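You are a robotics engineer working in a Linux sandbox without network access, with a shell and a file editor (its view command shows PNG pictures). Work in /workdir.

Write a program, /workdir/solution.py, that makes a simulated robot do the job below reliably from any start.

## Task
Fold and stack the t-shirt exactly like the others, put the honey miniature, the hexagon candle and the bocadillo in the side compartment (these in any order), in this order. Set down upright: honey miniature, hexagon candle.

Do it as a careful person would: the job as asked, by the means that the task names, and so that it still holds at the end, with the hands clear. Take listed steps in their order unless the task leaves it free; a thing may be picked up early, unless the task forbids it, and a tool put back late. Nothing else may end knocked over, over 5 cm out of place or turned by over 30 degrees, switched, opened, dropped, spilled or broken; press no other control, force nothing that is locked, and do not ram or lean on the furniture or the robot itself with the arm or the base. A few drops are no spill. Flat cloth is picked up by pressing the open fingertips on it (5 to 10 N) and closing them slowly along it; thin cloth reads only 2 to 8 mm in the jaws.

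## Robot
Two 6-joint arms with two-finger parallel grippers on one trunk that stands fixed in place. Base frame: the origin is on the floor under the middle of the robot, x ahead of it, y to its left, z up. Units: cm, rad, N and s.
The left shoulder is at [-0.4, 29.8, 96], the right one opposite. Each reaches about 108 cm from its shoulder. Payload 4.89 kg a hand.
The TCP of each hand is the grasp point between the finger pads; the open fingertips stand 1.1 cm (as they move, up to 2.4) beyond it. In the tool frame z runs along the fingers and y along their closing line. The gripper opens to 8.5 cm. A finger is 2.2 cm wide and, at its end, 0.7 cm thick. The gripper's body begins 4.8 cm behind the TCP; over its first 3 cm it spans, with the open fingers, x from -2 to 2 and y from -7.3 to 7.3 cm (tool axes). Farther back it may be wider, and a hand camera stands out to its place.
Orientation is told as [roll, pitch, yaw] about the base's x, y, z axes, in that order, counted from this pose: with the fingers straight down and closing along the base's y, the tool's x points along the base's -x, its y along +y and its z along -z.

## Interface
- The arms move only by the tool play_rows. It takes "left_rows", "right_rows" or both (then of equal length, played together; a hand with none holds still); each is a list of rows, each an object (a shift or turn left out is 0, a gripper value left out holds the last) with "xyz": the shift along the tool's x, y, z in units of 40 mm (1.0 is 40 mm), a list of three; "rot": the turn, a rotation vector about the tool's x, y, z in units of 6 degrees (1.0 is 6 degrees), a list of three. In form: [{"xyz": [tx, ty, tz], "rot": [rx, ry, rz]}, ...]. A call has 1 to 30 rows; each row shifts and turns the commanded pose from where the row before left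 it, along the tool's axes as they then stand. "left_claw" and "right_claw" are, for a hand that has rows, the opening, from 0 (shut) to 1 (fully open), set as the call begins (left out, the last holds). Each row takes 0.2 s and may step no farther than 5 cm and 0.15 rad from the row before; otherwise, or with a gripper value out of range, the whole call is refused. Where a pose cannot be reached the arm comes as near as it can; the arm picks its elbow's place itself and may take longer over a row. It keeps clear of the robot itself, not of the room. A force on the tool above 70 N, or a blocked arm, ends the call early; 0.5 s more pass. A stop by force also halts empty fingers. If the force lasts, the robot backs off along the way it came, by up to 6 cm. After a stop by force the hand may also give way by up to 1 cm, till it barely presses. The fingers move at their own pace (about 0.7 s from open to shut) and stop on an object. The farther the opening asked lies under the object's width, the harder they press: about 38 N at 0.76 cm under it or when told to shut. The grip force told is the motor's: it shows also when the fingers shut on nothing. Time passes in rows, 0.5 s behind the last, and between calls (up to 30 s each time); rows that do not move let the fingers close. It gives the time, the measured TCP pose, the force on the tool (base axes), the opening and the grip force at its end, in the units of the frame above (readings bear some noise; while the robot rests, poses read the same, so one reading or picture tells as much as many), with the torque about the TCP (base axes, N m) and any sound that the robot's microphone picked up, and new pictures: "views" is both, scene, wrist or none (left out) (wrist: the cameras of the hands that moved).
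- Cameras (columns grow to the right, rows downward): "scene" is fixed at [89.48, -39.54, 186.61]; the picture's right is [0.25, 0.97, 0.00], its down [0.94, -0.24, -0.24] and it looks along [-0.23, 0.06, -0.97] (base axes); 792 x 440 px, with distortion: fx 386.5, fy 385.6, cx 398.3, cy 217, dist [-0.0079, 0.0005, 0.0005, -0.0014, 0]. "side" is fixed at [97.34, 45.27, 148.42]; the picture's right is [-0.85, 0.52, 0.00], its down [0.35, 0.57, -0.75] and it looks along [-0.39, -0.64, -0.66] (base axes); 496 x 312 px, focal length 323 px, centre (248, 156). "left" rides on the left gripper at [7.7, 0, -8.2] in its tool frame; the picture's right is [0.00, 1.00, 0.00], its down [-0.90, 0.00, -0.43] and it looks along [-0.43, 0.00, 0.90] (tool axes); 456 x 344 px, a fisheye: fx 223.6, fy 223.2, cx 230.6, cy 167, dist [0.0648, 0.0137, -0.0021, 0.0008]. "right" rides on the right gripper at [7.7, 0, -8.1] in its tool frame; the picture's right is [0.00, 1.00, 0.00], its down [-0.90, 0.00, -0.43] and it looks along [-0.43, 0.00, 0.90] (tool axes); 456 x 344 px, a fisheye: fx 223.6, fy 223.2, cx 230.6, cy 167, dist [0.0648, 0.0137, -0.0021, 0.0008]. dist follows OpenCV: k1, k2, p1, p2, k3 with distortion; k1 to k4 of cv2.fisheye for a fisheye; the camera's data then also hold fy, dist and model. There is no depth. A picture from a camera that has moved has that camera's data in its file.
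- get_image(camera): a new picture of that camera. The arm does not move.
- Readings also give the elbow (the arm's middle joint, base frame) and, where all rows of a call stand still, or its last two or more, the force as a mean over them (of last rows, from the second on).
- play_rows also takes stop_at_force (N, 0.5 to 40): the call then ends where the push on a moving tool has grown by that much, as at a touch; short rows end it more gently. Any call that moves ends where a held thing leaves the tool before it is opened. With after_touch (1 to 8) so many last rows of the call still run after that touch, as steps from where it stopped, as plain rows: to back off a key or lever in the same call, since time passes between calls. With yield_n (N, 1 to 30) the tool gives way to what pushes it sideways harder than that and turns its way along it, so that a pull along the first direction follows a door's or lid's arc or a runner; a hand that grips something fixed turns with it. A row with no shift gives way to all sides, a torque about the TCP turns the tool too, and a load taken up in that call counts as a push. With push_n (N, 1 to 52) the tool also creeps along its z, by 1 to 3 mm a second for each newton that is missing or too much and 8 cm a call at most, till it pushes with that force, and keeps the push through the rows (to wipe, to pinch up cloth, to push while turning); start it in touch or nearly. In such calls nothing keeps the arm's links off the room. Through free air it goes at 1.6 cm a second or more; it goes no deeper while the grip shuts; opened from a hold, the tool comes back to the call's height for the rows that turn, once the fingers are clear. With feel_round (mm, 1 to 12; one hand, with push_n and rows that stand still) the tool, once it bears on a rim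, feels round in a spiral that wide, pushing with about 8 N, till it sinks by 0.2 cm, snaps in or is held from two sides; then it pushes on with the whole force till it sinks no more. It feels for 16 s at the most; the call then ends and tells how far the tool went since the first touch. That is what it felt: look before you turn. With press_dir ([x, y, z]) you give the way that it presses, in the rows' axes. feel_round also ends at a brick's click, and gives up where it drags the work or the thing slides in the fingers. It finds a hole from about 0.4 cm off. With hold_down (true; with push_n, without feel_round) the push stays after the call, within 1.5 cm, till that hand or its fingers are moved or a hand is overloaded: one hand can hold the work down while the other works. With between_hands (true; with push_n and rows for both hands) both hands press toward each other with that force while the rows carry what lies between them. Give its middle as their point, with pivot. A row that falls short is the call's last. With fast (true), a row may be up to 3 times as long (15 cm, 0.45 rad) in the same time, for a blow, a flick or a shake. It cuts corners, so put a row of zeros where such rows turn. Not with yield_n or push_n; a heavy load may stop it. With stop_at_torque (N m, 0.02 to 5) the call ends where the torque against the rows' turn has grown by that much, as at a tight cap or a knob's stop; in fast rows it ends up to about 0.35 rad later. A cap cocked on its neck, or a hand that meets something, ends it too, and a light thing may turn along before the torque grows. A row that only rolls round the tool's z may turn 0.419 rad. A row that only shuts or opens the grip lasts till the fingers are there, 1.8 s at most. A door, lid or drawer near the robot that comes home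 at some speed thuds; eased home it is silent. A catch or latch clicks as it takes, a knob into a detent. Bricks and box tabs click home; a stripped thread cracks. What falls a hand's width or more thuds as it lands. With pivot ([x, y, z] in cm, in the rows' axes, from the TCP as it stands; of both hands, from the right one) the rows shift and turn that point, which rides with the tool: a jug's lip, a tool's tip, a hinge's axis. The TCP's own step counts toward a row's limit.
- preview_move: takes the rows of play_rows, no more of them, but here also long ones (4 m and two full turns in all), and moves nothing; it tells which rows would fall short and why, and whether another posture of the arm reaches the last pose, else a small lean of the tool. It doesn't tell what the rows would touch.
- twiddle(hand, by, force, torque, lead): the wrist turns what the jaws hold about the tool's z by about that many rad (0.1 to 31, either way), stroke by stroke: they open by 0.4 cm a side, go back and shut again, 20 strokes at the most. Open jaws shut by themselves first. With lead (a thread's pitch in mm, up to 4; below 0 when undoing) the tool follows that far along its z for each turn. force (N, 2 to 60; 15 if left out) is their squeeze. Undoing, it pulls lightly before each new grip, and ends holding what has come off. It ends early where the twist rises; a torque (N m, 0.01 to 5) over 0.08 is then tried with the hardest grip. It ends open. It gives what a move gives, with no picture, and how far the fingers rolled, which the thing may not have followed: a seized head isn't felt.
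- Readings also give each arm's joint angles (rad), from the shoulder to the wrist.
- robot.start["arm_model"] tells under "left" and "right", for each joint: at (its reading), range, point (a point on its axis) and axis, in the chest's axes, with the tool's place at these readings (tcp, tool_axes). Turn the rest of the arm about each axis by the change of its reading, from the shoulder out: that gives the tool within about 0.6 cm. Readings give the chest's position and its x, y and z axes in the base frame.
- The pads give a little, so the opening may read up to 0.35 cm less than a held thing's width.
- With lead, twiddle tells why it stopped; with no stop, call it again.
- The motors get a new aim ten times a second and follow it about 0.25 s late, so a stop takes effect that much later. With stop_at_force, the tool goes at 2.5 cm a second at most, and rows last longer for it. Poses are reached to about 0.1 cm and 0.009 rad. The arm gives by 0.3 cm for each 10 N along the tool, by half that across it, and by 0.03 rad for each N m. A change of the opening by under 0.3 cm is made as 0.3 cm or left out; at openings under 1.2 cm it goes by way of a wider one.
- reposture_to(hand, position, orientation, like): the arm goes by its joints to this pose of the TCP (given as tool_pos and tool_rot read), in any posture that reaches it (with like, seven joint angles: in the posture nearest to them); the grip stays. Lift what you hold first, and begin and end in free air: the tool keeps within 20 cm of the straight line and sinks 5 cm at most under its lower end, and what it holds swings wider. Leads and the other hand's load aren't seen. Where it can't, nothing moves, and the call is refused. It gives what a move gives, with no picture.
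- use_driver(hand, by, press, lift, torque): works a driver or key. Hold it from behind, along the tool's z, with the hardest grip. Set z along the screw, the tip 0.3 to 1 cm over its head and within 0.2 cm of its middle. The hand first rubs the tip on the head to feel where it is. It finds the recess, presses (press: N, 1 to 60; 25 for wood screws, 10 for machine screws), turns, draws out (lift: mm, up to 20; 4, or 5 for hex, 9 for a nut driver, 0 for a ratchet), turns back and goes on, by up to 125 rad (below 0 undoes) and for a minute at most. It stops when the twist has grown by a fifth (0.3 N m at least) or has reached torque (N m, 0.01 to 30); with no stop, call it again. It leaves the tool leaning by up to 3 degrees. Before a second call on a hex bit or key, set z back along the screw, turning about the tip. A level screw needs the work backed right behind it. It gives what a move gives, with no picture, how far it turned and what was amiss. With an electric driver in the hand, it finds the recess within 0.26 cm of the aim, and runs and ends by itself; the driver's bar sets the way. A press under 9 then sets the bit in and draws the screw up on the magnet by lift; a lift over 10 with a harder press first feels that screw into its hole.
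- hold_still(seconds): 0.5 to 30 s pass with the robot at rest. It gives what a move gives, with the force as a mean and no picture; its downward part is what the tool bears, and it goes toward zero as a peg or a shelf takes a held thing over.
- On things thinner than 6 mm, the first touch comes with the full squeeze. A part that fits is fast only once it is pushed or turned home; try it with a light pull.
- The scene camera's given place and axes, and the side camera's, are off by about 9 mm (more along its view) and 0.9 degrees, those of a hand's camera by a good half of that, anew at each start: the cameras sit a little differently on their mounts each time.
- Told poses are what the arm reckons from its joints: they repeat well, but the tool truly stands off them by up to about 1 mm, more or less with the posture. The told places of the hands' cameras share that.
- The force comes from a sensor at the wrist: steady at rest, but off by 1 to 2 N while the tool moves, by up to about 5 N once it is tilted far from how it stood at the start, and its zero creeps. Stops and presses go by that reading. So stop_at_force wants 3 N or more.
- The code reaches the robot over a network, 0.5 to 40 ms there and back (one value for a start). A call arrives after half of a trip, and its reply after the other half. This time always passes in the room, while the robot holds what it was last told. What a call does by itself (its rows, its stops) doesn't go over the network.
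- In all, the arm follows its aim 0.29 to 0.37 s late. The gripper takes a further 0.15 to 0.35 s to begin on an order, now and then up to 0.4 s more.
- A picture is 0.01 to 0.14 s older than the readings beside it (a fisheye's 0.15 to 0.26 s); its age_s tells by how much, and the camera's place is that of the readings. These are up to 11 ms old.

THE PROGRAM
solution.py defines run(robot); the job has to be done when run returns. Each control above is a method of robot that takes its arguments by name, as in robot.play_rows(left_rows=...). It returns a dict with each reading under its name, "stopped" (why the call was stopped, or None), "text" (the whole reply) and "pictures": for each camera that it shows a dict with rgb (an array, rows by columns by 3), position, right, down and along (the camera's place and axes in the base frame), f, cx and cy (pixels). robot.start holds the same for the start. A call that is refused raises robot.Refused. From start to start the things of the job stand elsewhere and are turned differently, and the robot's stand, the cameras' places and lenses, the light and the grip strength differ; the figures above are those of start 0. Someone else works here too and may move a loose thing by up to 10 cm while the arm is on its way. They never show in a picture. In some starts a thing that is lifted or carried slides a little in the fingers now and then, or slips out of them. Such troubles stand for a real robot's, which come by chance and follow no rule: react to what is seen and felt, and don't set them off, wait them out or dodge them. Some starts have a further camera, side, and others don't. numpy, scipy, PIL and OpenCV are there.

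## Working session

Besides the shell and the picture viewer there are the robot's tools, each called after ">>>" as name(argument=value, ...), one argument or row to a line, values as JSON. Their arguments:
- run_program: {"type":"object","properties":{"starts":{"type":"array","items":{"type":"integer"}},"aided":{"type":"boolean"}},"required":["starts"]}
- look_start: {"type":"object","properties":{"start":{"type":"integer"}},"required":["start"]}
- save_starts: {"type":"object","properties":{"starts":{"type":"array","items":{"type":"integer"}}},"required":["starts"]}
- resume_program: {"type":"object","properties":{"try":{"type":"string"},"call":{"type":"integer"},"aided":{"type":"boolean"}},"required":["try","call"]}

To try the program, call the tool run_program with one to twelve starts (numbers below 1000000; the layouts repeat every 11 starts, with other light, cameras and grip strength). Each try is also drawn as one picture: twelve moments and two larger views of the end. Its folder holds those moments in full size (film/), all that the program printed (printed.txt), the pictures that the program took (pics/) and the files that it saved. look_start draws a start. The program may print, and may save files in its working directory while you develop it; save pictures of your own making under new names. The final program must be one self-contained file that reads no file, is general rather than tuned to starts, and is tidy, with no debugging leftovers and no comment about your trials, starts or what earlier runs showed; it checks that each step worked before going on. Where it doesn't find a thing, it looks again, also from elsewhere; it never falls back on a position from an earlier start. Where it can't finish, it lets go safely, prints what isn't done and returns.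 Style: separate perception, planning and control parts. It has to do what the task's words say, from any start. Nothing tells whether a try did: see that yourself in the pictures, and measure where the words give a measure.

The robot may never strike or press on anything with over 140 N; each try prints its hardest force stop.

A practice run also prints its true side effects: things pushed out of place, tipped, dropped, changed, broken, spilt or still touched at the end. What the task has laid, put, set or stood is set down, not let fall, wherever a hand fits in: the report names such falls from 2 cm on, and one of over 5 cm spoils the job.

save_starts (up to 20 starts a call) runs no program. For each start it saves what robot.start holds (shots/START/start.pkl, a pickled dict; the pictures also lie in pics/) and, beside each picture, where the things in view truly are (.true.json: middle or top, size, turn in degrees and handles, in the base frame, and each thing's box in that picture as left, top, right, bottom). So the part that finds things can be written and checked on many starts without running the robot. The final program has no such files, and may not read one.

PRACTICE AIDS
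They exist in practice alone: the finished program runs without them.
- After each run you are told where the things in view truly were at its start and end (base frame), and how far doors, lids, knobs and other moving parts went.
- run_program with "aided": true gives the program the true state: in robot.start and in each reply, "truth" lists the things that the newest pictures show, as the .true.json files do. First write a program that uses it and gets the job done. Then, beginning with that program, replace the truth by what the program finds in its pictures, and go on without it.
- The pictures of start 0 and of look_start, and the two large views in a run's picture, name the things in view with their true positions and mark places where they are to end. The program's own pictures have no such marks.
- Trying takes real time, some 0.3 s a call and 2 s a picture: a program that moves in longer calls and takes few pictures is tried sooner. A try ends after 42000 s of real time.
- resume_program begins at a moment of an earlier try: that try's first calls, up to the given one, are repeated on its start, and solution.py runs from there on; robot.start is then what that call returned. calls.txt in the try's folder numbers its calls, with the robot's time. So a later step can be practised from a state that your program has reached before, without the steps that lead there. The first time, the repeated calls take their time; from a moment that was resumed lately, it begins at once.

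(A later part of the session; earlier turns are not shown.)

>>> run_program(
  starts=[1,3,4,5,6,9,12,14,15,16,17,0],
  aided=true,
)

```text
start 1: the program ran to its end; ended at 149 s after 97 calls; force stops 0; side effects: none; picture: runs/010_start1/film.png
truly, at the start (base frame, cm): yellow t-shirt middle [95.2, -68.1, 77.7], its own corners (two of the hem, then the upper outer ends) [[97.3, -65.3, 74.7], [94.1, -66.7, 74.6], [84.8, -66.6, 74.6], [103.9, -73.1, 75.0]], the middle of its top edge [93.8, -72.6, 74.7], 19% lying open; honey miniature middle [57.5, -40.2, 78.1], turned 137.0 degrees; side compartment top [54.6, 1.3, 75.1], turned 120.0 degrees; hexagon candle middle [52.1, -35.3, 77.8], turned 137.0 degrees; bocadillo middle [46.3, -29.9, 76.6], turned 137.0 degrees; folded yellow t-shirt middle [63.5, -13.9, 78.2], turned 121.0 degrees; gift hamper middle [61.1, -9.7, 76.3], turned 120.0 degrees; folded yellow t-shirt middle [63.2, -13.7, 76.1], turned 120.0 degrees; gift board middle [51.8, -34.9, 74.9], turned 137.0 degrees
truly, at the end (base frame, cm): yellow t-shirt middle [64.8, -13.6, 81.1], its own corners (two of the hem, then the upper outer ends) [[56.2, -21.7, 79.4], [59.3, -21.7, 79.4], [62.9, -13.9, 79.3], [63.9, -11.0, 82.2]], the middle of its top edge [56.1, -18.1, 83.1], 26% lying open; honey miniature middle [47.5, -3.0, 77.9], turned -149.0 degrees; side compartment top [54.6, 1.3, 75.1], turned 120.0 degrees; hexagon candle middle [54.6, 1.2, 77.6], turned -149.0 degrees; bocadillo middle [61.7, 5.4, 76.4], turned -149.0 degrees; folded yellow t-shirt middle [63.6, -13.9, 78.2], turned 121.0 degrees; gift hamper middle [61.1, -9.8, 76.3], turned 120.0 degrees; folded yellow t-shirt middle [63.2, -13.7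, 76.1], turned 120.0 degrees

start 3: the program ran to its end; ended at 91 s after 56 calls; force stops 0; side effects: none; picture: runs/010_start3/film.png
truly, at the start (base frame, cm): yellow t-shirt middle [82.4, -68.8, 77.7], its own corners (two of the hem, then the upper outer ends) [[85.0, -66.4, 74.7], [81.6, -67.3, 74.6], [72.4, -65.7, 74.6], [90.3, -75.2, 75.0]], the middle of its top edge [80.4, -73.1, 74.7], 19% lying open; honey miniature middle [43.4, -29.7, 78.1], turned -45.0 degrees; side compartment top [46.5, 2.8, 75.1], turned 146.0 degrees; hexagon candle middle [48.6, -34.9, 77.8], turned -45.0 degrees; bocadillo middle [54.2, -40.4, 76.6], turned -45.0 degrees; folded yellow t-shirt middle [61.0, -7.1, 78.2], turned 146.0 degrees; gift hamper middle [57.0, -4.4, 76.3], turned 146.0 degrees; folded yellow t-shirt middle [61.2, -7.8, 76.1], turned 145.0 degrees; gift board middle [49.0, -35.2, 74.9], turned -45.0 degrees
truly, at the end (base frame, cm): yellow t-shirt middle [73.0, -5.1, 77.0], its own corners (two of the hem, then the upper outer ends) [[83.4, 2.3, 75.3], [57.1, 11.5, 78.2], [78.6, 13.8, 74.6], [78.9, -30.1, 74.8]], the middle of its top edge [87.0, -9.7, 74.7], 53% lying open; honey miniature middle [51.1, 9.9, 77.9], turned 56.0 degrees; hexagon candle middle [46.4, 2.6, 77.6], turned 56.0 degrees; bocadillo middle [41.8, -4.1, 76.4], turned 56.0 degrees; folded yellow t-shirt middle [61.0, -7.1, 78.2], turned 146.0 degrees; gift hamper middle [57.0, -4.4, 76.3], turned 146.0 degrees; folded yellow t-shirt middle [61.2, -7.8, 76.1], turned 145.0 degrees

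start 4: the program ran to its end; ended at 132 s after 89 calls; force stops 0; side effects: none; picture: runs/010_start4/film.png
truly, at the start (base frame, cm): yellow t-shirt middle [89.9, -82.7, 77.7], its own corners (two of the hem, then the upper outer ends) [[92.7, -80.4, 74.7], [89.2, -81.1, 74.6], [80.2, -78.8, 74.6], [97.3, -89.6, 75.0]], the middle of its top edge [87.6, -86.8, 74.7], 19% lying open; honey miniature middle [51.3, -40.7, 78.1], turned 156.0 degrees; side compartment top [44.4, -5.0, 75.1], turned 142.0 degrees; hexagon candle middle [44.6, -37.7, 77.8], turned 156.0 degrees; bocadillo middle [37.4, -34.5, 76.6], turned 156.0 degrees; folded yellow t-shirt middle [58.4, -15.7, 78.2], turned 143.0 degrees; gift hamper middle [54.5, -12.8, 76.3], turned 142.0 degrees; folded yellow t-shirt middle [58.5, -16.5, 76.1], turned 142.0 degrees; gift board middle [44.1, -37.5, 74.9], turned 156.0 degrees
truly, at the end (base frame, cm): yellow t-shirt middle [58.6, -16.4, 81.1], its own corners (two of the hem, then the upper outer ends) [[55.5, -20.4, 80.3], [45.9, -21.3, 78.3], [56.5, -15.1, 79.3], [62.0, -20.8, 79.4]], the middle of its top edge [52.2, -19.0, 81.8], 27% lying open; honey miniature middle [39.4, -11.6, 77.9], turned -127.0 degrees; side compartment top [44.4, -5.0, 75.1], turned 142.0 degrees; hexagon candle middle [44.4, -5.1, 77.6], turned -127.0 degrees; bocadillo middle [49.4, 1.6, 76.4], turned -127.0 degrees; folded yellow t-shirt middle [58.4, -15.8, 78.2], turned 143.0 degrees; gift hamper middle [54.5, -12.8, 76.3], turned 142.0 degrees; folded yellow t-shirt middle [58.5, -16.5, 76.1], turned 142.0 degrees

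start 5: the program ran to its end; ended at 106 s after 59 calls; force stops 0; side effects: none; picture: runs/010_start5/film.png
truly, at the start (base frame, cm): yellow t-shirt middle [91.8, -69.5, 77.7], its own corners (two of the hem, then the upper outer ends) [[94.5, -67.2, 74.7], [91.0, -67.9, 74.6], [82.0, -65.8, 74.6], [99.3, -76.2, 75.0]], the middle of its top edge [89.6, -73.7, 74.7], 19% lying open; honey miniature middle [49.8, -36.1, 78.1], turned 140.0 degrees; side compartment top [47.2, -3.6, 75.1], turned 150.0 degrees; hexagon candle middle [44.2, -31.5, 77.8], turned 140.0 degrees; bocadillo middle [38.1, -26.4, 76.6], turned 140.0 degrees; folded yellow t-shirt middle [62.5, -12.3, 78.2], turned 150.0 degrees; gift hamper middle [58.3, -10.0, 76.3], turned 150.0 degrees; folded yellow t-shirt middle [62.6, -12.9, 76.1], turned 150.0 degrees; gift board middle [43.8, -31.2, 74.9], turned 140.0 degrees
truly, at the end (base frame, cm): yellow t-shirt middle [74.3, -10.2, 77.0], its own corners (two of the hem, then the upper outer ends) [[83.0, -1.9, 76.1], [55.3, 5.7, 76.7], [80.2, 9.2, 74.6], [80.9, -34.5, 76.3]], the middle of its top edge [88.7, -14.6, 74.8], 54% lying open; honey miniature middle [43.1, -10.8, 77.9], turned -120.0 degrees; side compartment top [47.2, -3.6, 75.1], turned 150.0 degrees; hexagon candle middle [47.1, -3.9, 77.6], turned -120.0 degrees; bocadillo middle [51.3, 3.8, 76.4], turned -120.0 degrees; folded yellow t-shirt middle [62.5, -12.3, 78.2], turned 150.0 degrees; gift hamper middle [58.3, -10.0, 76.3], turned 150.0 degrees; folded yellow t-shirt middle [62.6, -12.9, 76.1], turned 150.0 degrees; gift board middle [43.8, -31.2, 74.9], turned 140.0 degrees

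start 6: the program ran to its end; ended at 92 s after 56 calls; force stops 0; side effects: none; picture: runs/010_start6/film.png
truly, at the start (base frame, cm): yellow t-shirt middle [95.2, -59.1, 77.7], its own corners (two of the hem, then the upper outer ends) [[98.2, -57.3, 74.7], [94.7, -57.5, 74.6], [86.1, -54.0, 74.6], [101.6, -67.0, 75.0]], the middle of its top edge [92.4, -62.9, 74.7], 19% lying open; honey miniature middle [54.6, -25.8, 78.1], turned 144.0 degrees; side compartment top [54.7, 8.9, 75.1], turned 125.0 degrees; hexagon candle middle [48.7, -21.5, 77.8], turned 144.0 degrees; bocadillo middle [42.4, -16.8, 76.6], turned 144.0 degrees; folded yellow t-shirt middle [64.8, -5.5, 78.2], turned 125.0 degrees; gift hamper middle [62.0, -1.6, 76.3], turned 125.0 degrees; folded yellow t-shirt middle [64.2, -5.2, 76.1], turned 124.0 degrees; gift board middle [48.3, -21.2, 74.9], turned 144.0 degrees
truly, at the end (base frame, cm): yellow t-shirt middle [75.3, -3.3, 77.1], its own corners (two of the hem, then the upper outer ends) [[78.3, 4.4, 75.1], [54.9, 11.7, 75.5], [82.3, 13.3, 74.6], [81.4, -27.6, 76.0]], the middle of its top edge [91.7, -8.9, 74.7], 60% lying open; honey miniature middle [47.8, 4.1, 77.9], turned -146.0 degrees; side compartment top [54.7, 8.9, 75.1], turned 125.0 degrees; hexagon candle middle [54.3, 8.9, 77.9], turned -145.0 degrees; bocadillo middle [61.5, 13.7, 76.5], turned -145.0 degrees; folded yellow t-shirt middle [64.8, -5.5, 78.2], turned 125.0 degrees; gift hamper middle [62.0, -1.6, 76.3], turned 125.0 degrees; folded yellow t-shirt middle [64.2, -5.2, 76.1], turned 124.0 degrees

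start 9: the program ran to its end; ended at 136 s after 95 calls; force stops 0; side effects: none; picture: runs/010_start9/film.png
truly, at the start (base frame, cm): yellow t-shirt middle [86.4, -62.8, 77.7], its own corners (two of the hem, then the upper outer ends) [[89.0, -60.5, 74.7], [85.6, -61.2, 74.6], [76.5, -59.2, 74.6], [93.9, -69.5, 75.0]], the middle of its top edge [84.2, -67.0, 74.7], 20% lying open; honey miniature middle [59.5, -38.9, 78.1], turned 135.0 degrees; side compartment top [52.8, -1.6, 75.1], turned 141.0 degrees; hexagon candle middle [54.3, -33.8, 77.8], turned 135.0 degrees; bocadillo middle [48.7, -28.2, 76.6], turned 135.0 degrees; folded yellow t-shirt middle [66.5, -12.7, 78.2], turned 141.0 degrees; gift hamper middle [62.7, -9.7, 76.3], turned 141.0 degrees; folded yellow t-shirt middle [66.5, -13.4, 76.1], turned 140.0 degrees; gift board middle [54.0, -33.4, 74.9], turned 135.0 degrees
truly, at the end (base frame, cm): yellow t-shirt middle [65.6, -13.5, 80.7], its own corners (two of the hem, then the upper outer ends) [[62.8, -25.4, 78.3], [61.8, -24.1, 79.3], [64.6, -15.6, 79.3], [63.0, -11.0, 81.0]], the middle of its top edge [60.2, -21.4, 81.6], 26% lying open; honey miniature middle [47.6, -8.1, 77.9], turned -124.0 degrees; side compartment top [52.8, -1.6, 75.1], turned 141.0 degrees; hexagon candle middle [52.8, -1.6, 77.6], turned -129.0 degrees; bocadillo middle [58.1, 4.8, 76.4], turned -129.0 degrees; folded yellow t-shirt middle [66.5, -12.7, 78.2], turned 141.0 degrees; gift hamper middle [62.7, -9.7, 76.3], turned 141.0 degrees; folded yellow t-shirt middle [66.5, -13.4, 76.1], turned 140.0 degrees

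start 12: the program ran to its end; ended at 141 s after 98 calls; force stops 0; side effects: none; picture: runs/010_start12/film.png
truly, at the start (base frame, cm): yellow t-shirt middle [95.2, -68.1, 77.7], its own corners (two of the hem, then the upper outer ends) [[97.3, -65.3, 74.7], [94.1, -66.7, 74.6], [84.8, -66.6, 74.6], [103.9, -73.1, 75.0]], the middle of its top edge [93.8, -72.6, 74.7], 19% lying open; honey miniature middle [57.5, -40.2, 78.1], turned 137.0 degrees; side compartment top [54.6, 1.3, 75.1], turned 120.0 degrees; hexagon candle middle [52.1, -35.3, 77.8], turned 137.0 degrees; bocadillo middle [46.3, -29.9, 76.6], turned 137.0 degrees; folded yellow t-shirt middle [63.5, -13.9, 78.2], turned 121.0 degrees; gift hamper middle [61.1, -9.7, 76.3], turned 120.0 degrees; folded yellow t-shirt middle [63.2, -13.7, 76.1], turned 120.0 degrees; gift board middle [51.8, -34.9, 74.9], turned 137.0 degrees
truly, at the end (base frame, cm): yellow t-shirt middle [66.4, -11.7, 81.2], its own corners (two of the hem, then the upper outer ends) [[64.0, -10.8, 82.0], [65.8, -16.3, 79.4], [62.5, -13.1, 79.3], [62.3, -13.0, 81.4]], the middle of its top edge [56.2, -18.0, 80.6], 26% lying open; honey miniature middle [47.5, -3.0, 77.9], turned -149.0 degrees; side compartment top [54.6, 1.3, 75.1], turned 120.0 degrees; hexagon candle middle [54.6, 1.2, 77.6], turned -149.0 degrees; bocadillo middle [61.7, 5.4, 76.4], turned -149.0 degrees; folded yellow t-shirt middle [63.5, -13.9, 78.2], turned 121.0 degrees; gift hamper middle [61.1, -9.7, 76.3], turned 120.0 degrees; folded yellow t-shirt middle [63.2, -13.7, 76.1], turned 120.0 degrees

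start 14: the program ran to its end; ended at 133 s after 89 calls; force stops 0; side effects: none; picture: runs/010_start14/film.png
truly, at the start (base frame, cm): yellow t-shirt middle [82.4, -68.8, 77.7], its own corners (two of the hem, then the upper outer ends) [[85.0, -66.4, 74.7], [81.6, -67.3, 74.6], [72.4, -65.7, 74.6], [90.3, -75.2, 75.0]], the middle of its top edge [80.4, -73.1, 74.7], 19% lying open; honey miniature middle [43.4, -29.7, 78.1], turned -45.0 degrees; side compartment top [46.5, 2.8, 75.1], turned 146.0 degrees; hexagon candle middle [48.6, -34.9, 77.8], turned -45.0 degrees; bocadillo middle [54.2, -40.4, 76.6], turned -45.0 degrees; folded yellow t-shirt middle [61.0, -7.1, 78.2], turned 146.0 degrees; folded yellow t-shirt middle [61.2, -7.8, 76.1], turned 145.0 degrees; gift hamper middle [57.0, -4.4, 76.3], turned 146.0 degrees; gift board middle [49.0, -35.2, 74.9], turned -45.0 degrees
truly, at the end (base frame, cm): yellow t-shirt middle [56.0, -9.9, 81.6], its own corners (two of the hem, then the upper outer ends) [[59.5, -19.9, 77.1], [40.8, -3.8, 75.2], [48.8, -11.9, 81.6], [55.5, -12.7, 81.4]], the middle of its top edge [54.0, -17.4, 81.5], 23% lying open; honey miniature middle [51.1, 9.7, 77.9], turned 56.0 degrees; side compartment top [46.5, 2.8, 75.1], turned 146.0 degrees; hexagon candle middle [46.5, 2.7, 77.6], turned 56.0 degrees; bocadillo middle [41.7, -3.9, 76.7], turned 56.0 degrees; folded yellow t-shirt middle [61.0, -7.1, 78.2], turned 146.0 degrees; gift hamper middle [57.0, -4.4, 76.3], turned 146.0 degrees; folded yellow t-shirt middle [61.2, -7.8, 76.1], turned 145.0 degrees

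start 15: the program ran to its end; ended at 114 s after 78 calls; force stops 0; side effects: none; picture: runs/010_start15/film.png
truly, at the start (base frame, cm): yellow t-shirt middle [90.0, -82.6, 77.7], its own corners (two of the hem, then the upper outer ends) [[92.7, -80.4, 74.7], [89.2, -81.1, 74.6], [80.2, -78.8, 74.6], [97.3, -89.6, 75.0]], the middle of its top edge [87.6, -86.8, 74.7], 19% lying open; honey miniature middle [51.3, -40.7, 78.1], turned 156.0 degrees; side compartment top [44.4, -5.0, 75.1], turned 142.0 degrees; hexagon candle middle [44.6, -37.7, 77.8], turned 156.0 degrees; bocadillo middle [37.4, -34.5, 76.6], turned 156.0 degrees; gift board middle [44.2, -37.5, 74.9], turned 156.0 degrees; folded yellow t-shirt middle [58.4, -15.7, 78.2], turned 143.0 degrees; gift hamper middle [54.5, -12.8, 76.3], turned 142.0 degrees; folded yellow t-shirt middle [58.5, -16.5, 76.1], turned 142.0 degrees
truly, at the end (base frame, cm): yellow t-shirt middle [55.6, -17.6, 79.4], its own corners (two of the hem, then the upper outer ends) [[56.3, -33.1, 77.0], [42.6, -21.4, 76.9], [43.2, -9.4, 75.3], [68.8, -27.5, 75.7]], the middle of its top edge [49.8, -26.6, 80.8], 37% lying open; honey miniature middle [39.4, -11.6, 77.9], turned -127.0 degrees; side compartment top [44.4, -5.0, 75.1], turned 142.0 degrees; hexagon candle middle [44.4, -5.1, 77.6], turned -127.0 degrees; bocadillo middle [49.4, 1.7, 76.4], turned -127.0 degrees; folded yellow t-shirt middle [58.4, -15.7, 78.2], turned 143.0 degrees; gift hamper middle [54.5, -12.8, 76.3], turned 142.0 degrees; folded yellow t-shirt middle [58.5, -16.5, 76.1], turned 142.0 degrees

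start 16: the program ran to its end; ended at 112 s after 75 calls; force stops 0; side effects: none; picture: runs/010_start16/film.png
truly, at the start (base frame, cm): yellow t-shirt middle [91.8, -69.5, 77.7], its own corners (two of the hem, then the upper outer ends) [[94.5, -67.2, 74.7], [91.0, -67.9, 74.6], [82.0, -65.8, 74.6], [99.3, -76.3, 75.0]], the middle of its top edge [89.6, -73.7, 74.7], 19% lying open; honey miniature middle [49.8, -36.2, 78.1], turned 140.0 degrees; side compartment top [47.2, -3.6, 75.1], turned 150.0 degrees; hexagon candle middle [44.2, -31.5, 77.8], turned 140.0 degrees; bocadillo middle [38.1, -26.4, 76.6], turned 140.0 degrees; folded yellow t-shirt middle [62.5, -12.3, 78.2], turned 150.0 degrees; gift hamper middle [58.3, -10.0, 76.3], turned 150.0 degrees; folded yellow t-shirt middle [62.6, -12.9, 76.1], turned 150.0 degrees; gift board middle [43.8, -31.2, 74.9], turned 140.0 degrees
truly, at the end (base frame, cm): yellow t-shirt middle [60.7, -14.4, 80.8], its own corners (two of the hem, then the upper outer ends) [[56.5, -26.3, 78.4], [51.3, -21.2, 77.2], [54.7, -6.8, 80.7], [71.3, -17.6, 77.1]], the middle of its top edge [55.6, -21.3, 81.8], 25% lying open; honey miniature middle [43.0, -10.8, 77.9], turned -120.0 degrees; side compartment top [47.2, -3.6, 75.1], turned 150.0 degrees; hexagon candle middle [47.2, -3.8, 77.6], turned -120.0 degrees; bocadillo middle [51.4, 3.6, 76.4], turned -120.0 degrees; folded yellow t-shirt middle [62.5, -12.3, 78.2], turned 150.0 degrees; gift hamper middle [58.3, -10.0, 76.3], turned 150.0 degrees; folded yellow t-shirt middle [62.6, -12.9, 76.1], turned 150.0 degrees; gift board middle [43.8, -31.2, 74.9], turned 140.0 degrees

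start 17: the program ran to its end; ended at 97 s after 60 calls; force stops 0; side effects: none; picture: runs/010_start17/film.png
truly, at the start (base frame, cm): yellow t-shirt middle [95.2, -59.1, 77.7], its own corners (two of the hem, then the upper outer ends) [[98.2, -57.3, 74.7], [94.7, -57.5, 74.6], [86.1, -54.0, 74.6], [101.6, -67.0, 75.0]], the middle of its top edge [92.4, -62.9, 74.7], 19% lying open; honey miniature middle [54.6, -25.8, 78.1], turned 144.0 degrees; side compartment top [54.7, 8.9, 75.1], turned 125.0 degrees; hexagon candle middle [48.7, -21.5, 77.8], turned 144.0 degrees; bocadillo middle [42.4, -16.8, 76.6], turned 144.0 degrees; folded yellow t-shirt middle [64.8, -5.5, 78.2], turned 125.0 degrees; folded yellow t-shirt middle [64.2, -5.2, 76.1], turned 124.0 degrees; gift hamper middle [62.0, -1.6, 76.3], turned 125.0 degrees; gift board middle [48.3, -21.2, 74.9], turned 144.0 degrees
truly, at the end (base frame, cm): yellow t-shirt middle [77.2, -7.2, 77.1], its own corners (two of the hem, then the upper outer ends) [[84.9, 0.1, 75.6], [58.5, 8.9, 75.8], [85.7, 11.4, 74.6], [82.9, -31.9, 75.7]], the middle of its top edge [92.1, -13.0, 74.7], 58% lying open; honey miniature middle [47.9, 4.1, 77.9], turned -145.0 degrees; side compartment top [54.7, 8.9, 75.1], turned 125.0 degrees; hexagon candle middle [54.8, 9.0, 77.6], turned -145.0 degrees; bocadillo middle [61.6, 13.6, 76.4], turned -145.0 degrees; folded yellow t-shirt middle [64.8, -5.5, 78.2], turned 125.0 degrees; gift hamper middle [62.0, -1.6, 76.3], turned 125.0 degrees; folded yellow t-shirt middle [64.2, -5.2, 76.1], turned 124.0 degrees

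start 0: the program ran to its end; ended at 134 s after 90 calls; force stops 0; side effects: none; picture: runs/010_start0/film.png
truly, at the start (base frame, cm): yellow t-shirt middle [86.6, -64.5, 77.7], its own corners (two of the hem, then the upper outer ends) [[89.2, -62.2, 74.7], [85.8, -63.0, 74.6], [76.7, -61.2, 74.6], [94.3, -71.0, 75.0]], the middle of its top edge [84.5, -68.8, 74.7], 20% lying open; honey miniature middle [53.6, -21.0, 78.1], turned -67.0 degrees; side compartment top [58.3, 8.3, 75.1], turned 142.0 degrees; hexagon candle middle [56.5, -27.7, 77.8], turned -67.0 degrees; bocadillo middle [59.6, -34.9, 76.6], turned -67.0 degrees; folded yellow t-shirt middle [72.1, -2.6, 78.2], turned 142.0 degrees; gift hamper middle [68.3, 0.4, 76.3], turned 142.0 degrees; folded yellow t-shirt middle [72.2, -3.3, 76.1], turned 141.0 degrees; gift board middle [56.7, -28.1, 74.9], turned -67.0 degrees
truly, at the end (base frame, cm): yellow t-shirt middle [72.2, -2.7, 80.8], its own corners (two of the hem, then the upper outer ends) [[69.4, -12.6, 79.4], [67.6, -9.2, 79.4], [71.2, -3.9, 79.3], [67.3, -2.3, 80.7]], the middle of its top edge [66.5, -10.4, 80.6], 26% lying open; honey miniature middle [63.6, 14.9, 77.9], turned -128.0 degrees; side compartment top [58.3, 8.3, 75.1], turned 142.0 degrees; hexagon candle middle [58.2, 8.1, 77.6], turned 52.0 degrees; bocadillo middle [53.2, 1.7, 76.4], turned 51.0 degrees; folded yellow t-shirt middle [72.1, -2.6, 78.2], turned 142.0 degrees; gift hamper middle [68.3, 0.4, 76.3], turned 142.0 degrees; folded yellow t-shirt middle [72.2, -3.3, 76.1], turned 141.0 degrees
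```

```bash
cd /workdir/dev; cat sheet.py; cat crop.py; COLS=3 BOX='(-32,32,-2,54)' python sheet.py 010 a 3.4 'laid|half|done' 1 4 9 12; ls ../runs/010_start1
```

```text
#!/usr/bin/env python3
"""sheet.py run out px/cm tags(regex) starts... : ortho views in the shirt frame, one row a start"""
import sys, glob, re
from mot import *; from mont import *; from site_ import Frame
def plan_view(d, res, box=(-30, 30, -8, 52), z=75.2):
    F = Frame(*d['frame']); C = Cam(d['pic']); xs = np.arange(box[0], box[1], 1/res); ys = np.arange(box[3], box[2], -1/res)
    P = F(np.stack(np.meshgrid(xs, ys), -1)); uv = C.project(np.concatenate([P, np.full(P.shape[:2] + (1,), z)], -1)).astype(np.float32)
    return np.ascontiguousarray(cv2.remap(C.rgb, uv[..., 0], uv[..., 1], cv2.INTER_CUBIC)[..., ::-1])
if __name__ == '__main__':
    run, out, res, tags = sys.argv[1], sys.argv[2], float(sys.argv[3]), sys.argv[4]; rows = []
    box = eval(os.environ.get('BOX', '(-30,30,-8,52)'))
    for s in sys.argv[5:]:
        ims = []
        for f in sorted(glob.glob(f'/workdir/runs/{run}_start{s}/[0-9]*.pkl')):
            t = os.path.basename(f)[2:].rsplit('_', 1)[0]; d = pickle.load(open(f, 'rb'))
            if re.fullmatch(tags, t) and 'frame' in d: ims.append(label(plan_view(d, res, box, 80.5 if t in ('done', 'half') else 75.2), f'{s} {t}'))
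        if ims: rows.append(grid(ims, 99))
    cv2.imwrite(f'/workdir/v/{out}.png', grid(rows, int(os.environ.get('COLS', 1))))
#!/usr/bin/env python3
"""crop.py out cols size_cm files... : crops round the shirt's true centre"""
import sys
from mot import *; from mont import *
ims=[]
for f in sys.argv[4:]:
    d=pickle.load(open(f,'rb')); C=Cam(d['pic']); t=[t for t in d['truth'] or [] if t['name']=='yellow t-shirt']
    c=np.array(t[0]['centre']) if t else (np.array(d['state']['left_tool_pos'])+d['state']['right_tool_pos'])/2-[0,0,15]
    uv=C.project(c); r=float(sys.argv[3])/2*C.fx/np.linalg.norm(c-C.pos); N=int(os.environ.get('N',400)); k=N/2/r
    im=cv2.warpAffine(np.ascontiguousarray(C.rgb[...,::-1]),np.array([[k,0,N/2-k*uv[0]],[0,k,N/2-k*uv[1]]]),(N,N),flags=cv2.INTER_CUBIC)
    ims.append(label(im,f.split('start')[-1][:-4]))
cv2.imwrite(f'/workdir/v/{sys.argv[1]}.png',grid(ims,int(sys.argv[2])))
00pile_right.pkl
01heap_right.pkl
02hang_left.pkl
03hang_left.pkl
04hang_left.pkl
05hang_left.pkl
06diag_scene.pkl
07diag_side.pkl
08laid_right.pkl
09sh_scene.pkl
10sh_side.pkl
11sh_left.pkl
12sh_right.pkl
13u_scene.pkl
14u_side.pkl
15u_left.pkl
16half_right.pkl
17a_scene.pkl
18a_side.pkl
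19z_scene.pkl
20z_side.pkl
21done_right.pkl
22done_scene.pkl
23done_side.pkl
24gifts_right.pkl
25end_right.pkl
calls.txt
film
film.png
fit.pk
log.txt
pics
printed.txt
solution.py
```

View /workdir/v/a.png

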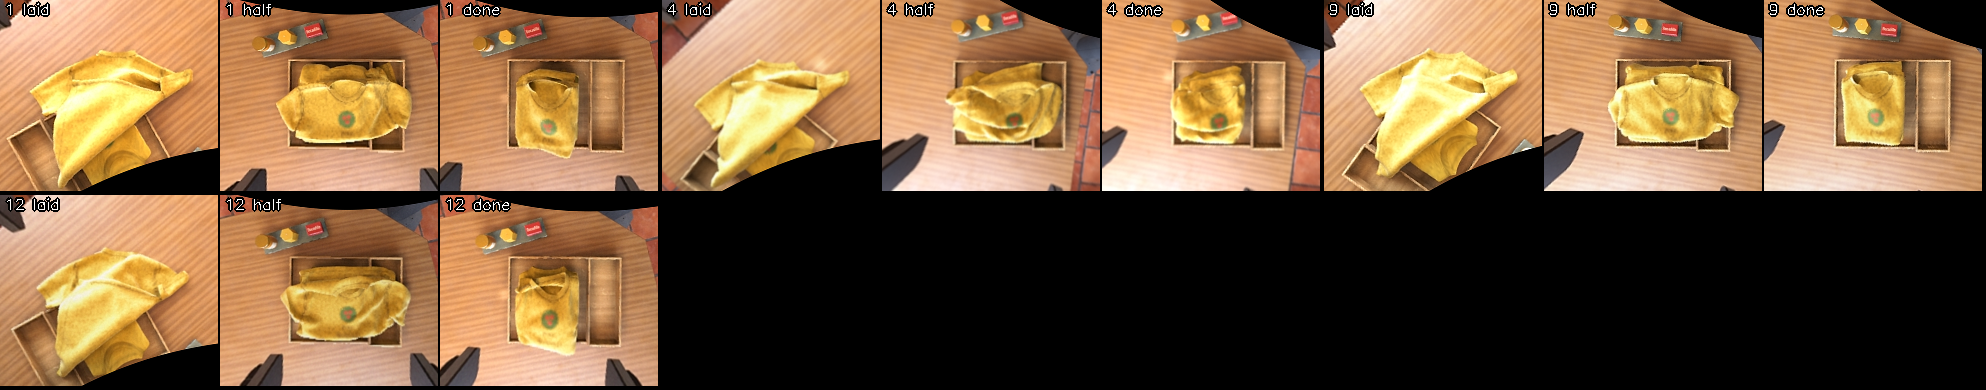

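```bash
cd /workdir/runs; cat 010_start1/log.txt | cut -c1-260 | grep -v "^{'name'"; for s in 3 4 5 6 9 12 14 15 16 17 0; do echo == $s; grep -E "air grasp|collar|STOP|!!" 010_start$s/log.txt | cut -c1-200; done
```

```text
{'tilt': 5, 'xs': 13.5, 'ws': 3.5, 'sg': -1, 'off': 4, 'lean': 0.6, 'over': 1.5, 'wa': 3.5, 'hem': 9.5, 'twist': 0, 'uo': 1.2, 'p2': -8.3}
face -1 pile [ 63.5 -13.9] 211.0
   press {'right': (np.float64(74.64), np.float64(3.8))}
#8 [15.5s r376]   shut L[49.8  3.3] z104.01 F[-1.   0.3  1. ] w8.51 R[103.9 -73. ] z75.12 F[-0.5  0.1  6.6] w0.32 
#9 [21.0s r563] hung L[49.8  3.3] z104.00 F[-0.9  0.4  0.9] w8.51 R[ 76.  -27.1] z139.95 F[-0.1  1.2  2.7] w0.29 
  hang [ 79.2 -25.9 104.8] [ 79.9 -25.7  89.4] [ 71.9 -32.2  92.8] [ 75.8 -27.2 139.9] [ 77.4 -28.9 115. ]
  hang [ 79.3 -25.9 104.8] [ 79.9 -25.8  89.5] [ 72.1 -32.4  92.8] [ 75.8 -27.2 139.9] [ 77.4 -28.9 115.1]
#15 [30.9s r866] air grasp L[ 80.4 -28.3] z89.97 F[-0.2  0.1  1.8] w0.0 R[ 76. -27.] z139.95 F[-0.2  1.6  2.7] w0.29 
  hang [ 79.3 -25.9 104.8] [ 80.1 -25.7  89.5] [ 72.2 -32.4  92.8] [ 75.8 -27.2 139.9] [ 77.4 -28.8 115.1]
  hang [ 79.3 -25.9 104.8] [ 80.1 -25.7  89.5] [ 72.1 -32.4  92.8] [ 75.8 -27.2 139.9] [ 77.4 -28.8 115.1]
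#22 [41.7s r1155] air grasp L[ 80.6 -28.7] z90.01 F[-0.5  0.7  1.8] w0.21 R[ 76. -27.] z139.97 F[0.3 0.9 1.9] w0.29 
#23 [45.0s r1249] level L[75.4 13.8] z112.03 F[-0.5 -0.2  0.3] w0.21 R[100.7 -22.2] z108.09 F[1.4 1.9 1.3] w0.32 
   stretch 45.5 0.48
   stretch 47.0 0.95
   stretch 48.5 1.38
  == diag [-6.2 39.4 18.5] [11.2 37.4 37.6] [ 3.3 33.7 10.9] [-37.3  37.1  33.4] [-21.9  35.2  14.1] top 40.9
#29 [51.5s r1480] laid L[52.  -0.3] z80.94 F[-0.2 -0.2  0.7] w0.21 R[ 83.2 -36.8] z77.42 F[-0.1  2.4  0.7] w0.32 
  == laid [10.5 29.2  1. ] [12.9  3.1  1.2] [21.4 28.3  0.2] [-22.9  32.5   2.6] [-2.1 39.   0.6] top 7.5
collar 0.32 [-2.  37.6] 0.0 free [-2.  37.6] hem0 [12.5 33.6]
dev {'left': np.float64(8.881784197001252e-16), 'right': np.float64(8.881784197001252e-16)}
   press {'left': (np.float64(74.72), np.float64(3.1)), 'right': (np.float64(74.64), np.float64(2.3))}
   press {'left': (np.float64(74.7), np.float64(5.7)), 'right': (np.float64(74.6), np.float64(7.4))}
#38 [63.5s r1752]   shut L[84.5 -2.7] z74.76 F[-1.3 -0.7  8.2] w0.21 R[ 85.2 -29.7] z74.67 F[-0.9 -0.6  7.6] w0.15 
#39 [67.5s r1871] over pile L[45.5 -2.6] z122.39 F[-0.3 -0.2  1.7] w0.21 R[ 59.5 -25.7] z122.37 F[ 1.6  0.9 -1. ] w0.15 
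   stretch 28.0 0.29
   stretch 29.0 0.96
  == sh [-6.4 14.7  5.4] [15.8 14.8  5.6] [25.5 11.2 33.8] [-12.5  10.8  32.9] [ 5.3  7.4 45.9] top 46.1
  == u [-6.8 11.2 -2.2] [18.  12.5 -3.6] [27.7 -9.1 10.9] [-14.1  -9.6   7.7] [  5.2 -14.6  18. ] top 19.0
#50 [75.7s r2107] half laid L[48.7  0.2] z80.77 F[-0.4  0.8 -0.8] w0.21 R[ 63.4 -24.3] z80.76 F[2.1 1.6 0.3] w0.15 
  == half [-6.9 11.4 -2.2] [18.  12.5 -3.6] [24.4  1.1 -4.6] [-14.5   1.   -2.5] [5.2 8.5 3.6] top 4.4
[array([19. , 13.1]), array([-7.2, 12.4]), array([-11.6,  -7.6]), array([23.7, -6.9])]
   press {'left': (np.float64(79.47), np.float64(1.5)), 'right': (np.float64(79.65), np.float64(5.1))}
   press {'left': (np.float64(79.43), np.float64(5.2)), 'right': (np.float64(79.62), np.float64(7.3))}
#59 [93.0s r2507]   shut L[ 72.7 -12.9] z79.78 F[-1.2  1.1  8.6] w0.29 R[ 60.7 -20.3] z79.96 F[-0.9  2.6  8.5] w0.61 
#60 [96.1s r2580] line A L[ 73.5 -13.6] z112.13 F[-0.3  0.   0.4] w0.29 R[ 61.  -21.4] z112.16 F[1.1 1.2 0.6] w0.29 
  == a [-7.1 12.1 26.7] [-7.3  7.4  4.7] [0.2 0.1 1.1] [-10.   -1.6  21.5] [-2.2  7.5 24.9] top 34.2
#66 [102.1s r2743] z laid L[ 74.9 -15.9] z81.44 F[-0.3  0.2  0.6] w0.29 R[ 62.3 -23.7] z81.36 F[ 1.5  1.2 -1.3] w0.29 
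  == done [-2.9 10.3  0.2] [-4.5  7.6  0.2] [0.3 0.5 0.1] [ 2.3 -1.8  3. ] [0.2 8.5 3.9] top 5.2
[array([7.8, 9.8]), array([-7.4,  9.7]), array([-8.2, -9.9]), array([  5.5, -12.6])]
   grip 3.4 19.5
   down 0.12
   grip 3.65 17.4
   down 0.06
   grip 4.2 19.1
   down -0.04
#97 [148.7s r2923] end L[35. 62.] z111.87 F[ 0.2  0.3 -0.1] w8.51 R[52.5 -0.7] z108.00 F[-0.7 -0.4 -0.1] w8.51 
== 3
#15 [25.2s r604] air grasp L[ 80.4 -32. ] z90.88 F[ 0.7  1.1 -0.2] w0.16 R[ 76. -27.] z139.92 F[ 1.3  0.1 -2.7] w0.24 
collar 0.22 [-1.  36.1] -0.05 free [-1.  36.1] hem0 [11.7 37.3]
STOP shoulders
== 4
#15 [32.0s r855] air grasp L[ 80.  -30.6] z90.36 F[ 2.7 -3.6  4.7] w0.23 R[ 76.  -27.1] z140.01 F[-0.2 -2.6 -4.2] w0.27 
collar 0.42 [-1.9 34.5] 0.01 free [-1.9 34.4] hem0 [13.6 37.1]
== 5
#15 [31.4s r789] air grasp L[ 80.9 -29.7] z90.22 F[ 1.7 -0.9  0.3] w0.15 R[ 76. -27.] z140.04 F[ 2.2  0.2 -2.4] w0.27 
collar 0.47 [-4.1 37.5] 0.01 free [-2.4 37.1] hem0 [12.8 35.8]
STOP shoulders
== 6
#15 [22.3s r552] air grasp L[ 81.7 -28. ] z92.14 F[-1.   2.7  0.1] w0.24 R[ 76. -27.] z139.96 F[ 0.7 -0.5  0.3] w0.24 
collar 0.41 [-2.4 38.4] -0.04 free [-2.9 38.5] hem0 [13.1 28.9]
STOP shoulders
== 9
#15 [26.7s r594] air grasp L[ 81.  -29.9] z90.84 F[-2.9 -0.5  0.8] w0.17 R[ 76. -27.] z139.96 F[-1.5  0.4  1.3] w0.25 
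collar 0.27 [-3.3 37.3] 0.04 free [-3.3 37.3] hem0 [11.1 36.1]
== 12
#15 [30.1s r673] air grasp L[ 80.  -28.8] z89.93 F[ 3.1  0.7 -3.3] w0.0 R[ 76.  -26.9] z139.98 F[-3.4  0.7 -1.5] w0.23 
#22 [40.9s r968] air grasp L[ 80.3 -29.2] z89.78 F[ 2.9  0.8 -3. ] w0.2 R[ 76. -27.] z139.98 F[-3.5  1.  -1.6] w0.23 
collar 0.49 [-3.1 36.2] 0.03 free [ 0. 36.] hem0 [12.2 32.8]
== 14
#15 [26.1s r594] air grasp L[ 80.1 -31.3] z90.89 F[ 1.3  0.8 -0.1] w0.2 R[ 76. -27.] z140.03 F[-0.1 -1.2 -0.3] w0.24 
collar 0.21 [-1.1 36.1] -0.04 free [-1.1 36.1] hem0 [12.  35.9]
   !! stopped in row 4 (left hand): the held thing left the tool; the commanded pose is now the measured one
== 15
#15 [31.2s r845] air grasp L[ 80.7 -29.7] z90.22 F[-2.6 -1.8  0.5] w0.25 R[ 76. -27.] z139.95 F[-1.1  1.8 -1.7] w0.28 
collar 0.42 [-3.7 38.2] 0.0 free [-3. 38.] hem0 [11.1 33.6]
== 16
#15 [31.0s r807] air grasp L[ 81.2 -30.6] z90.56 F[-2.4  0.4 -1.5] w0.19 R[ 76. -27.] z140.01 F[ 3.9 -0.7 -2.7] w0.28 
collar 0.28 [-3.1 36.9] 0.02 free [-3.1 36.9] hem0 [13.2 35.6]
== 17
#15 [23.4s r559] air grasp L[ 81.8 -29. ] z91.74 F[0.7 0.  0.2] w0.15 R[ 76. -27.] z139.93 F[-1.3 -2.  -1.8] w0.22 
collar 0.3 [-3.7 39.6] 0.03 free [-3.4 39.6] hem0 [12.1 33.2]
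STOP shoulders
== 0
#15 [26.1s r546] air grasp L[ 80.8 -30.3] z90.98 F[ 0.8 -0.6 -0.7] w0.19 R[ 76. -27.] z139.94 F[-0.7 -0.1 -1.9] w0.24 
collar 0.24 [-0.4 40.4] -0.06 free [-0.4 40.4] hem0 [ 9.2 28.7]
```

```bash
cd /workdir/dev; COLS=2 BOX='(-26,30,2,42)' python sheet.py 010 a 7 'half|done' 1 4 9 12 0 14 15 16; COLS=4 BOX='(-32,32,-2,54)' python sheet.py 010 b 6.5 'laid' 1 3 4 5 6 9 12 14 15 16 17 0; cd ../runs; for s in 3 5 6 17; do echo == $s; grep -A6 -E "collar" 010_start$s/log.txt | cut -c1-200; done
```

```text
== 3
collar 0.22 [-1.  36.1] -0.05 free [-1.  36.1] hem0 [11.7 37.3]
dev {'left': np.float64(8.881784197001252e-16), 'right': np.float64(8.881784197001252e-16)}
   press {'left': (np.float64(74.66), np.float64(4.3)), 'right': (np.float64(74.87), np.float64(9.3))}
#30 [44.8s r1184]   shut L[84.   5.5] z74.71 F[-1.7 -0.3  6.3] w0.0 R[ 80.9 -24.2] z74.86 F[-3.2  0.  12.4] w0.0 
STOP shoulders
{'name': 'honey miniature', 'centre': [43.4, -29.7, 78.1], 'size': [4.2, 4.2, 5.7], 'yaw': -45.0, 'tilt': 0, 'foot_top_z': [75.3, 81.0]}
   grip 4.2 18.5
== 5
collar 0.47 [-4.1 37.5] 0.01 free [-2.4 37.1] hem0 [12.8 35.8]
dev {'left': np.float64(8.881784197001252e-16), 'right': np.float64(1.3322676295501878e-15)}
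   press {'left': (np.float64(74.67), np.float64(2.8)), 'right': (np.float64(74.86), np.float64(7.9))}
   press {'left': (np.float64(74.65), np.float64(5.0)), 'right': (np.float64(74.85), np.float64(8.4))}
#33 [56.7s r1329]   shut L[85.3 -1.2] z74.71 F[-1.9  0.   8. ] w0.3 R[ 83.2 -28. ] z74.88 F[-2.9  0.1 10.1] w0.0 
STOP shoulders
{'name': 'bocadillo', 'centre': [38.1, -26.4, 76.6], 'size': [5.0, 3.4, 2.6], 'yaw': 140.0, 'tilt': 0, 'foot_top_z': [75.3, 77.9]}
== 6
collar 0.41 [-2.4 38.4] -0.04 free [-2.9 38.5] hem0 [13.1 28.9]
dev {'left': np.float64(8.881784197001252e-16), 'right': np.float64(1.3322676295501878e-15)}
   press {'left': (np.float64(74.69), np.float64(6.3)), 'right': (np.float64(74.59), np.float64(3.7))}
#30 [46.7s r1309]   shut L[88.1  3.8] z74.73 F[-1.6  0.9  9.5] w0.48 R[ 85.1 -23.1] z74.62 F[-1.3 -0.1  6.1] w0.0 
STOP shoulders
{'name': 'bocadillo', 'centre': [42.4, -16.8, 76.6], 'size': [5.0, 3.4, 2.6], 'yaw': 144.0, 'tilt': 0, 'foot_top_z': [75.3, 77.9]}
   grip 3.4 24.6
== 17
collar 0.3 [-3.7 39.6] 0.03 free [-3.4 39.6] hem0 [12.1 33.2]
dev {'left': np.float64(0.30000000000000115), 'right': np.float64(8.881784197001252e-16)}
   press {'left': (np.float64(74.77), np.float64(4.3)), 'right': (np.float64(74.6), np.float64(1.9))}
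   press {'left': (np.float64(74.77), np.float64(4.6)), 'right': (np.float64(74.57), np.float64(5.5))}
#34 [49.5s r1171]   shut L[91.2 -3.5] z75.14 F[-1.2 -0.2  7.8] w0.18 R[ 87.8 -22.2] z74.60 F[-2.4  0.   7.7] w0.0 
STOP shoulders
{'name': 'bocadillo', 'centre': [42.4, -16.8, 76.6], 'size': [5.0, 3.4, 2.6], 'yaw': 144.0, 'tilt': 0, 'foot_top_z': [75.3, 77.9]}
```

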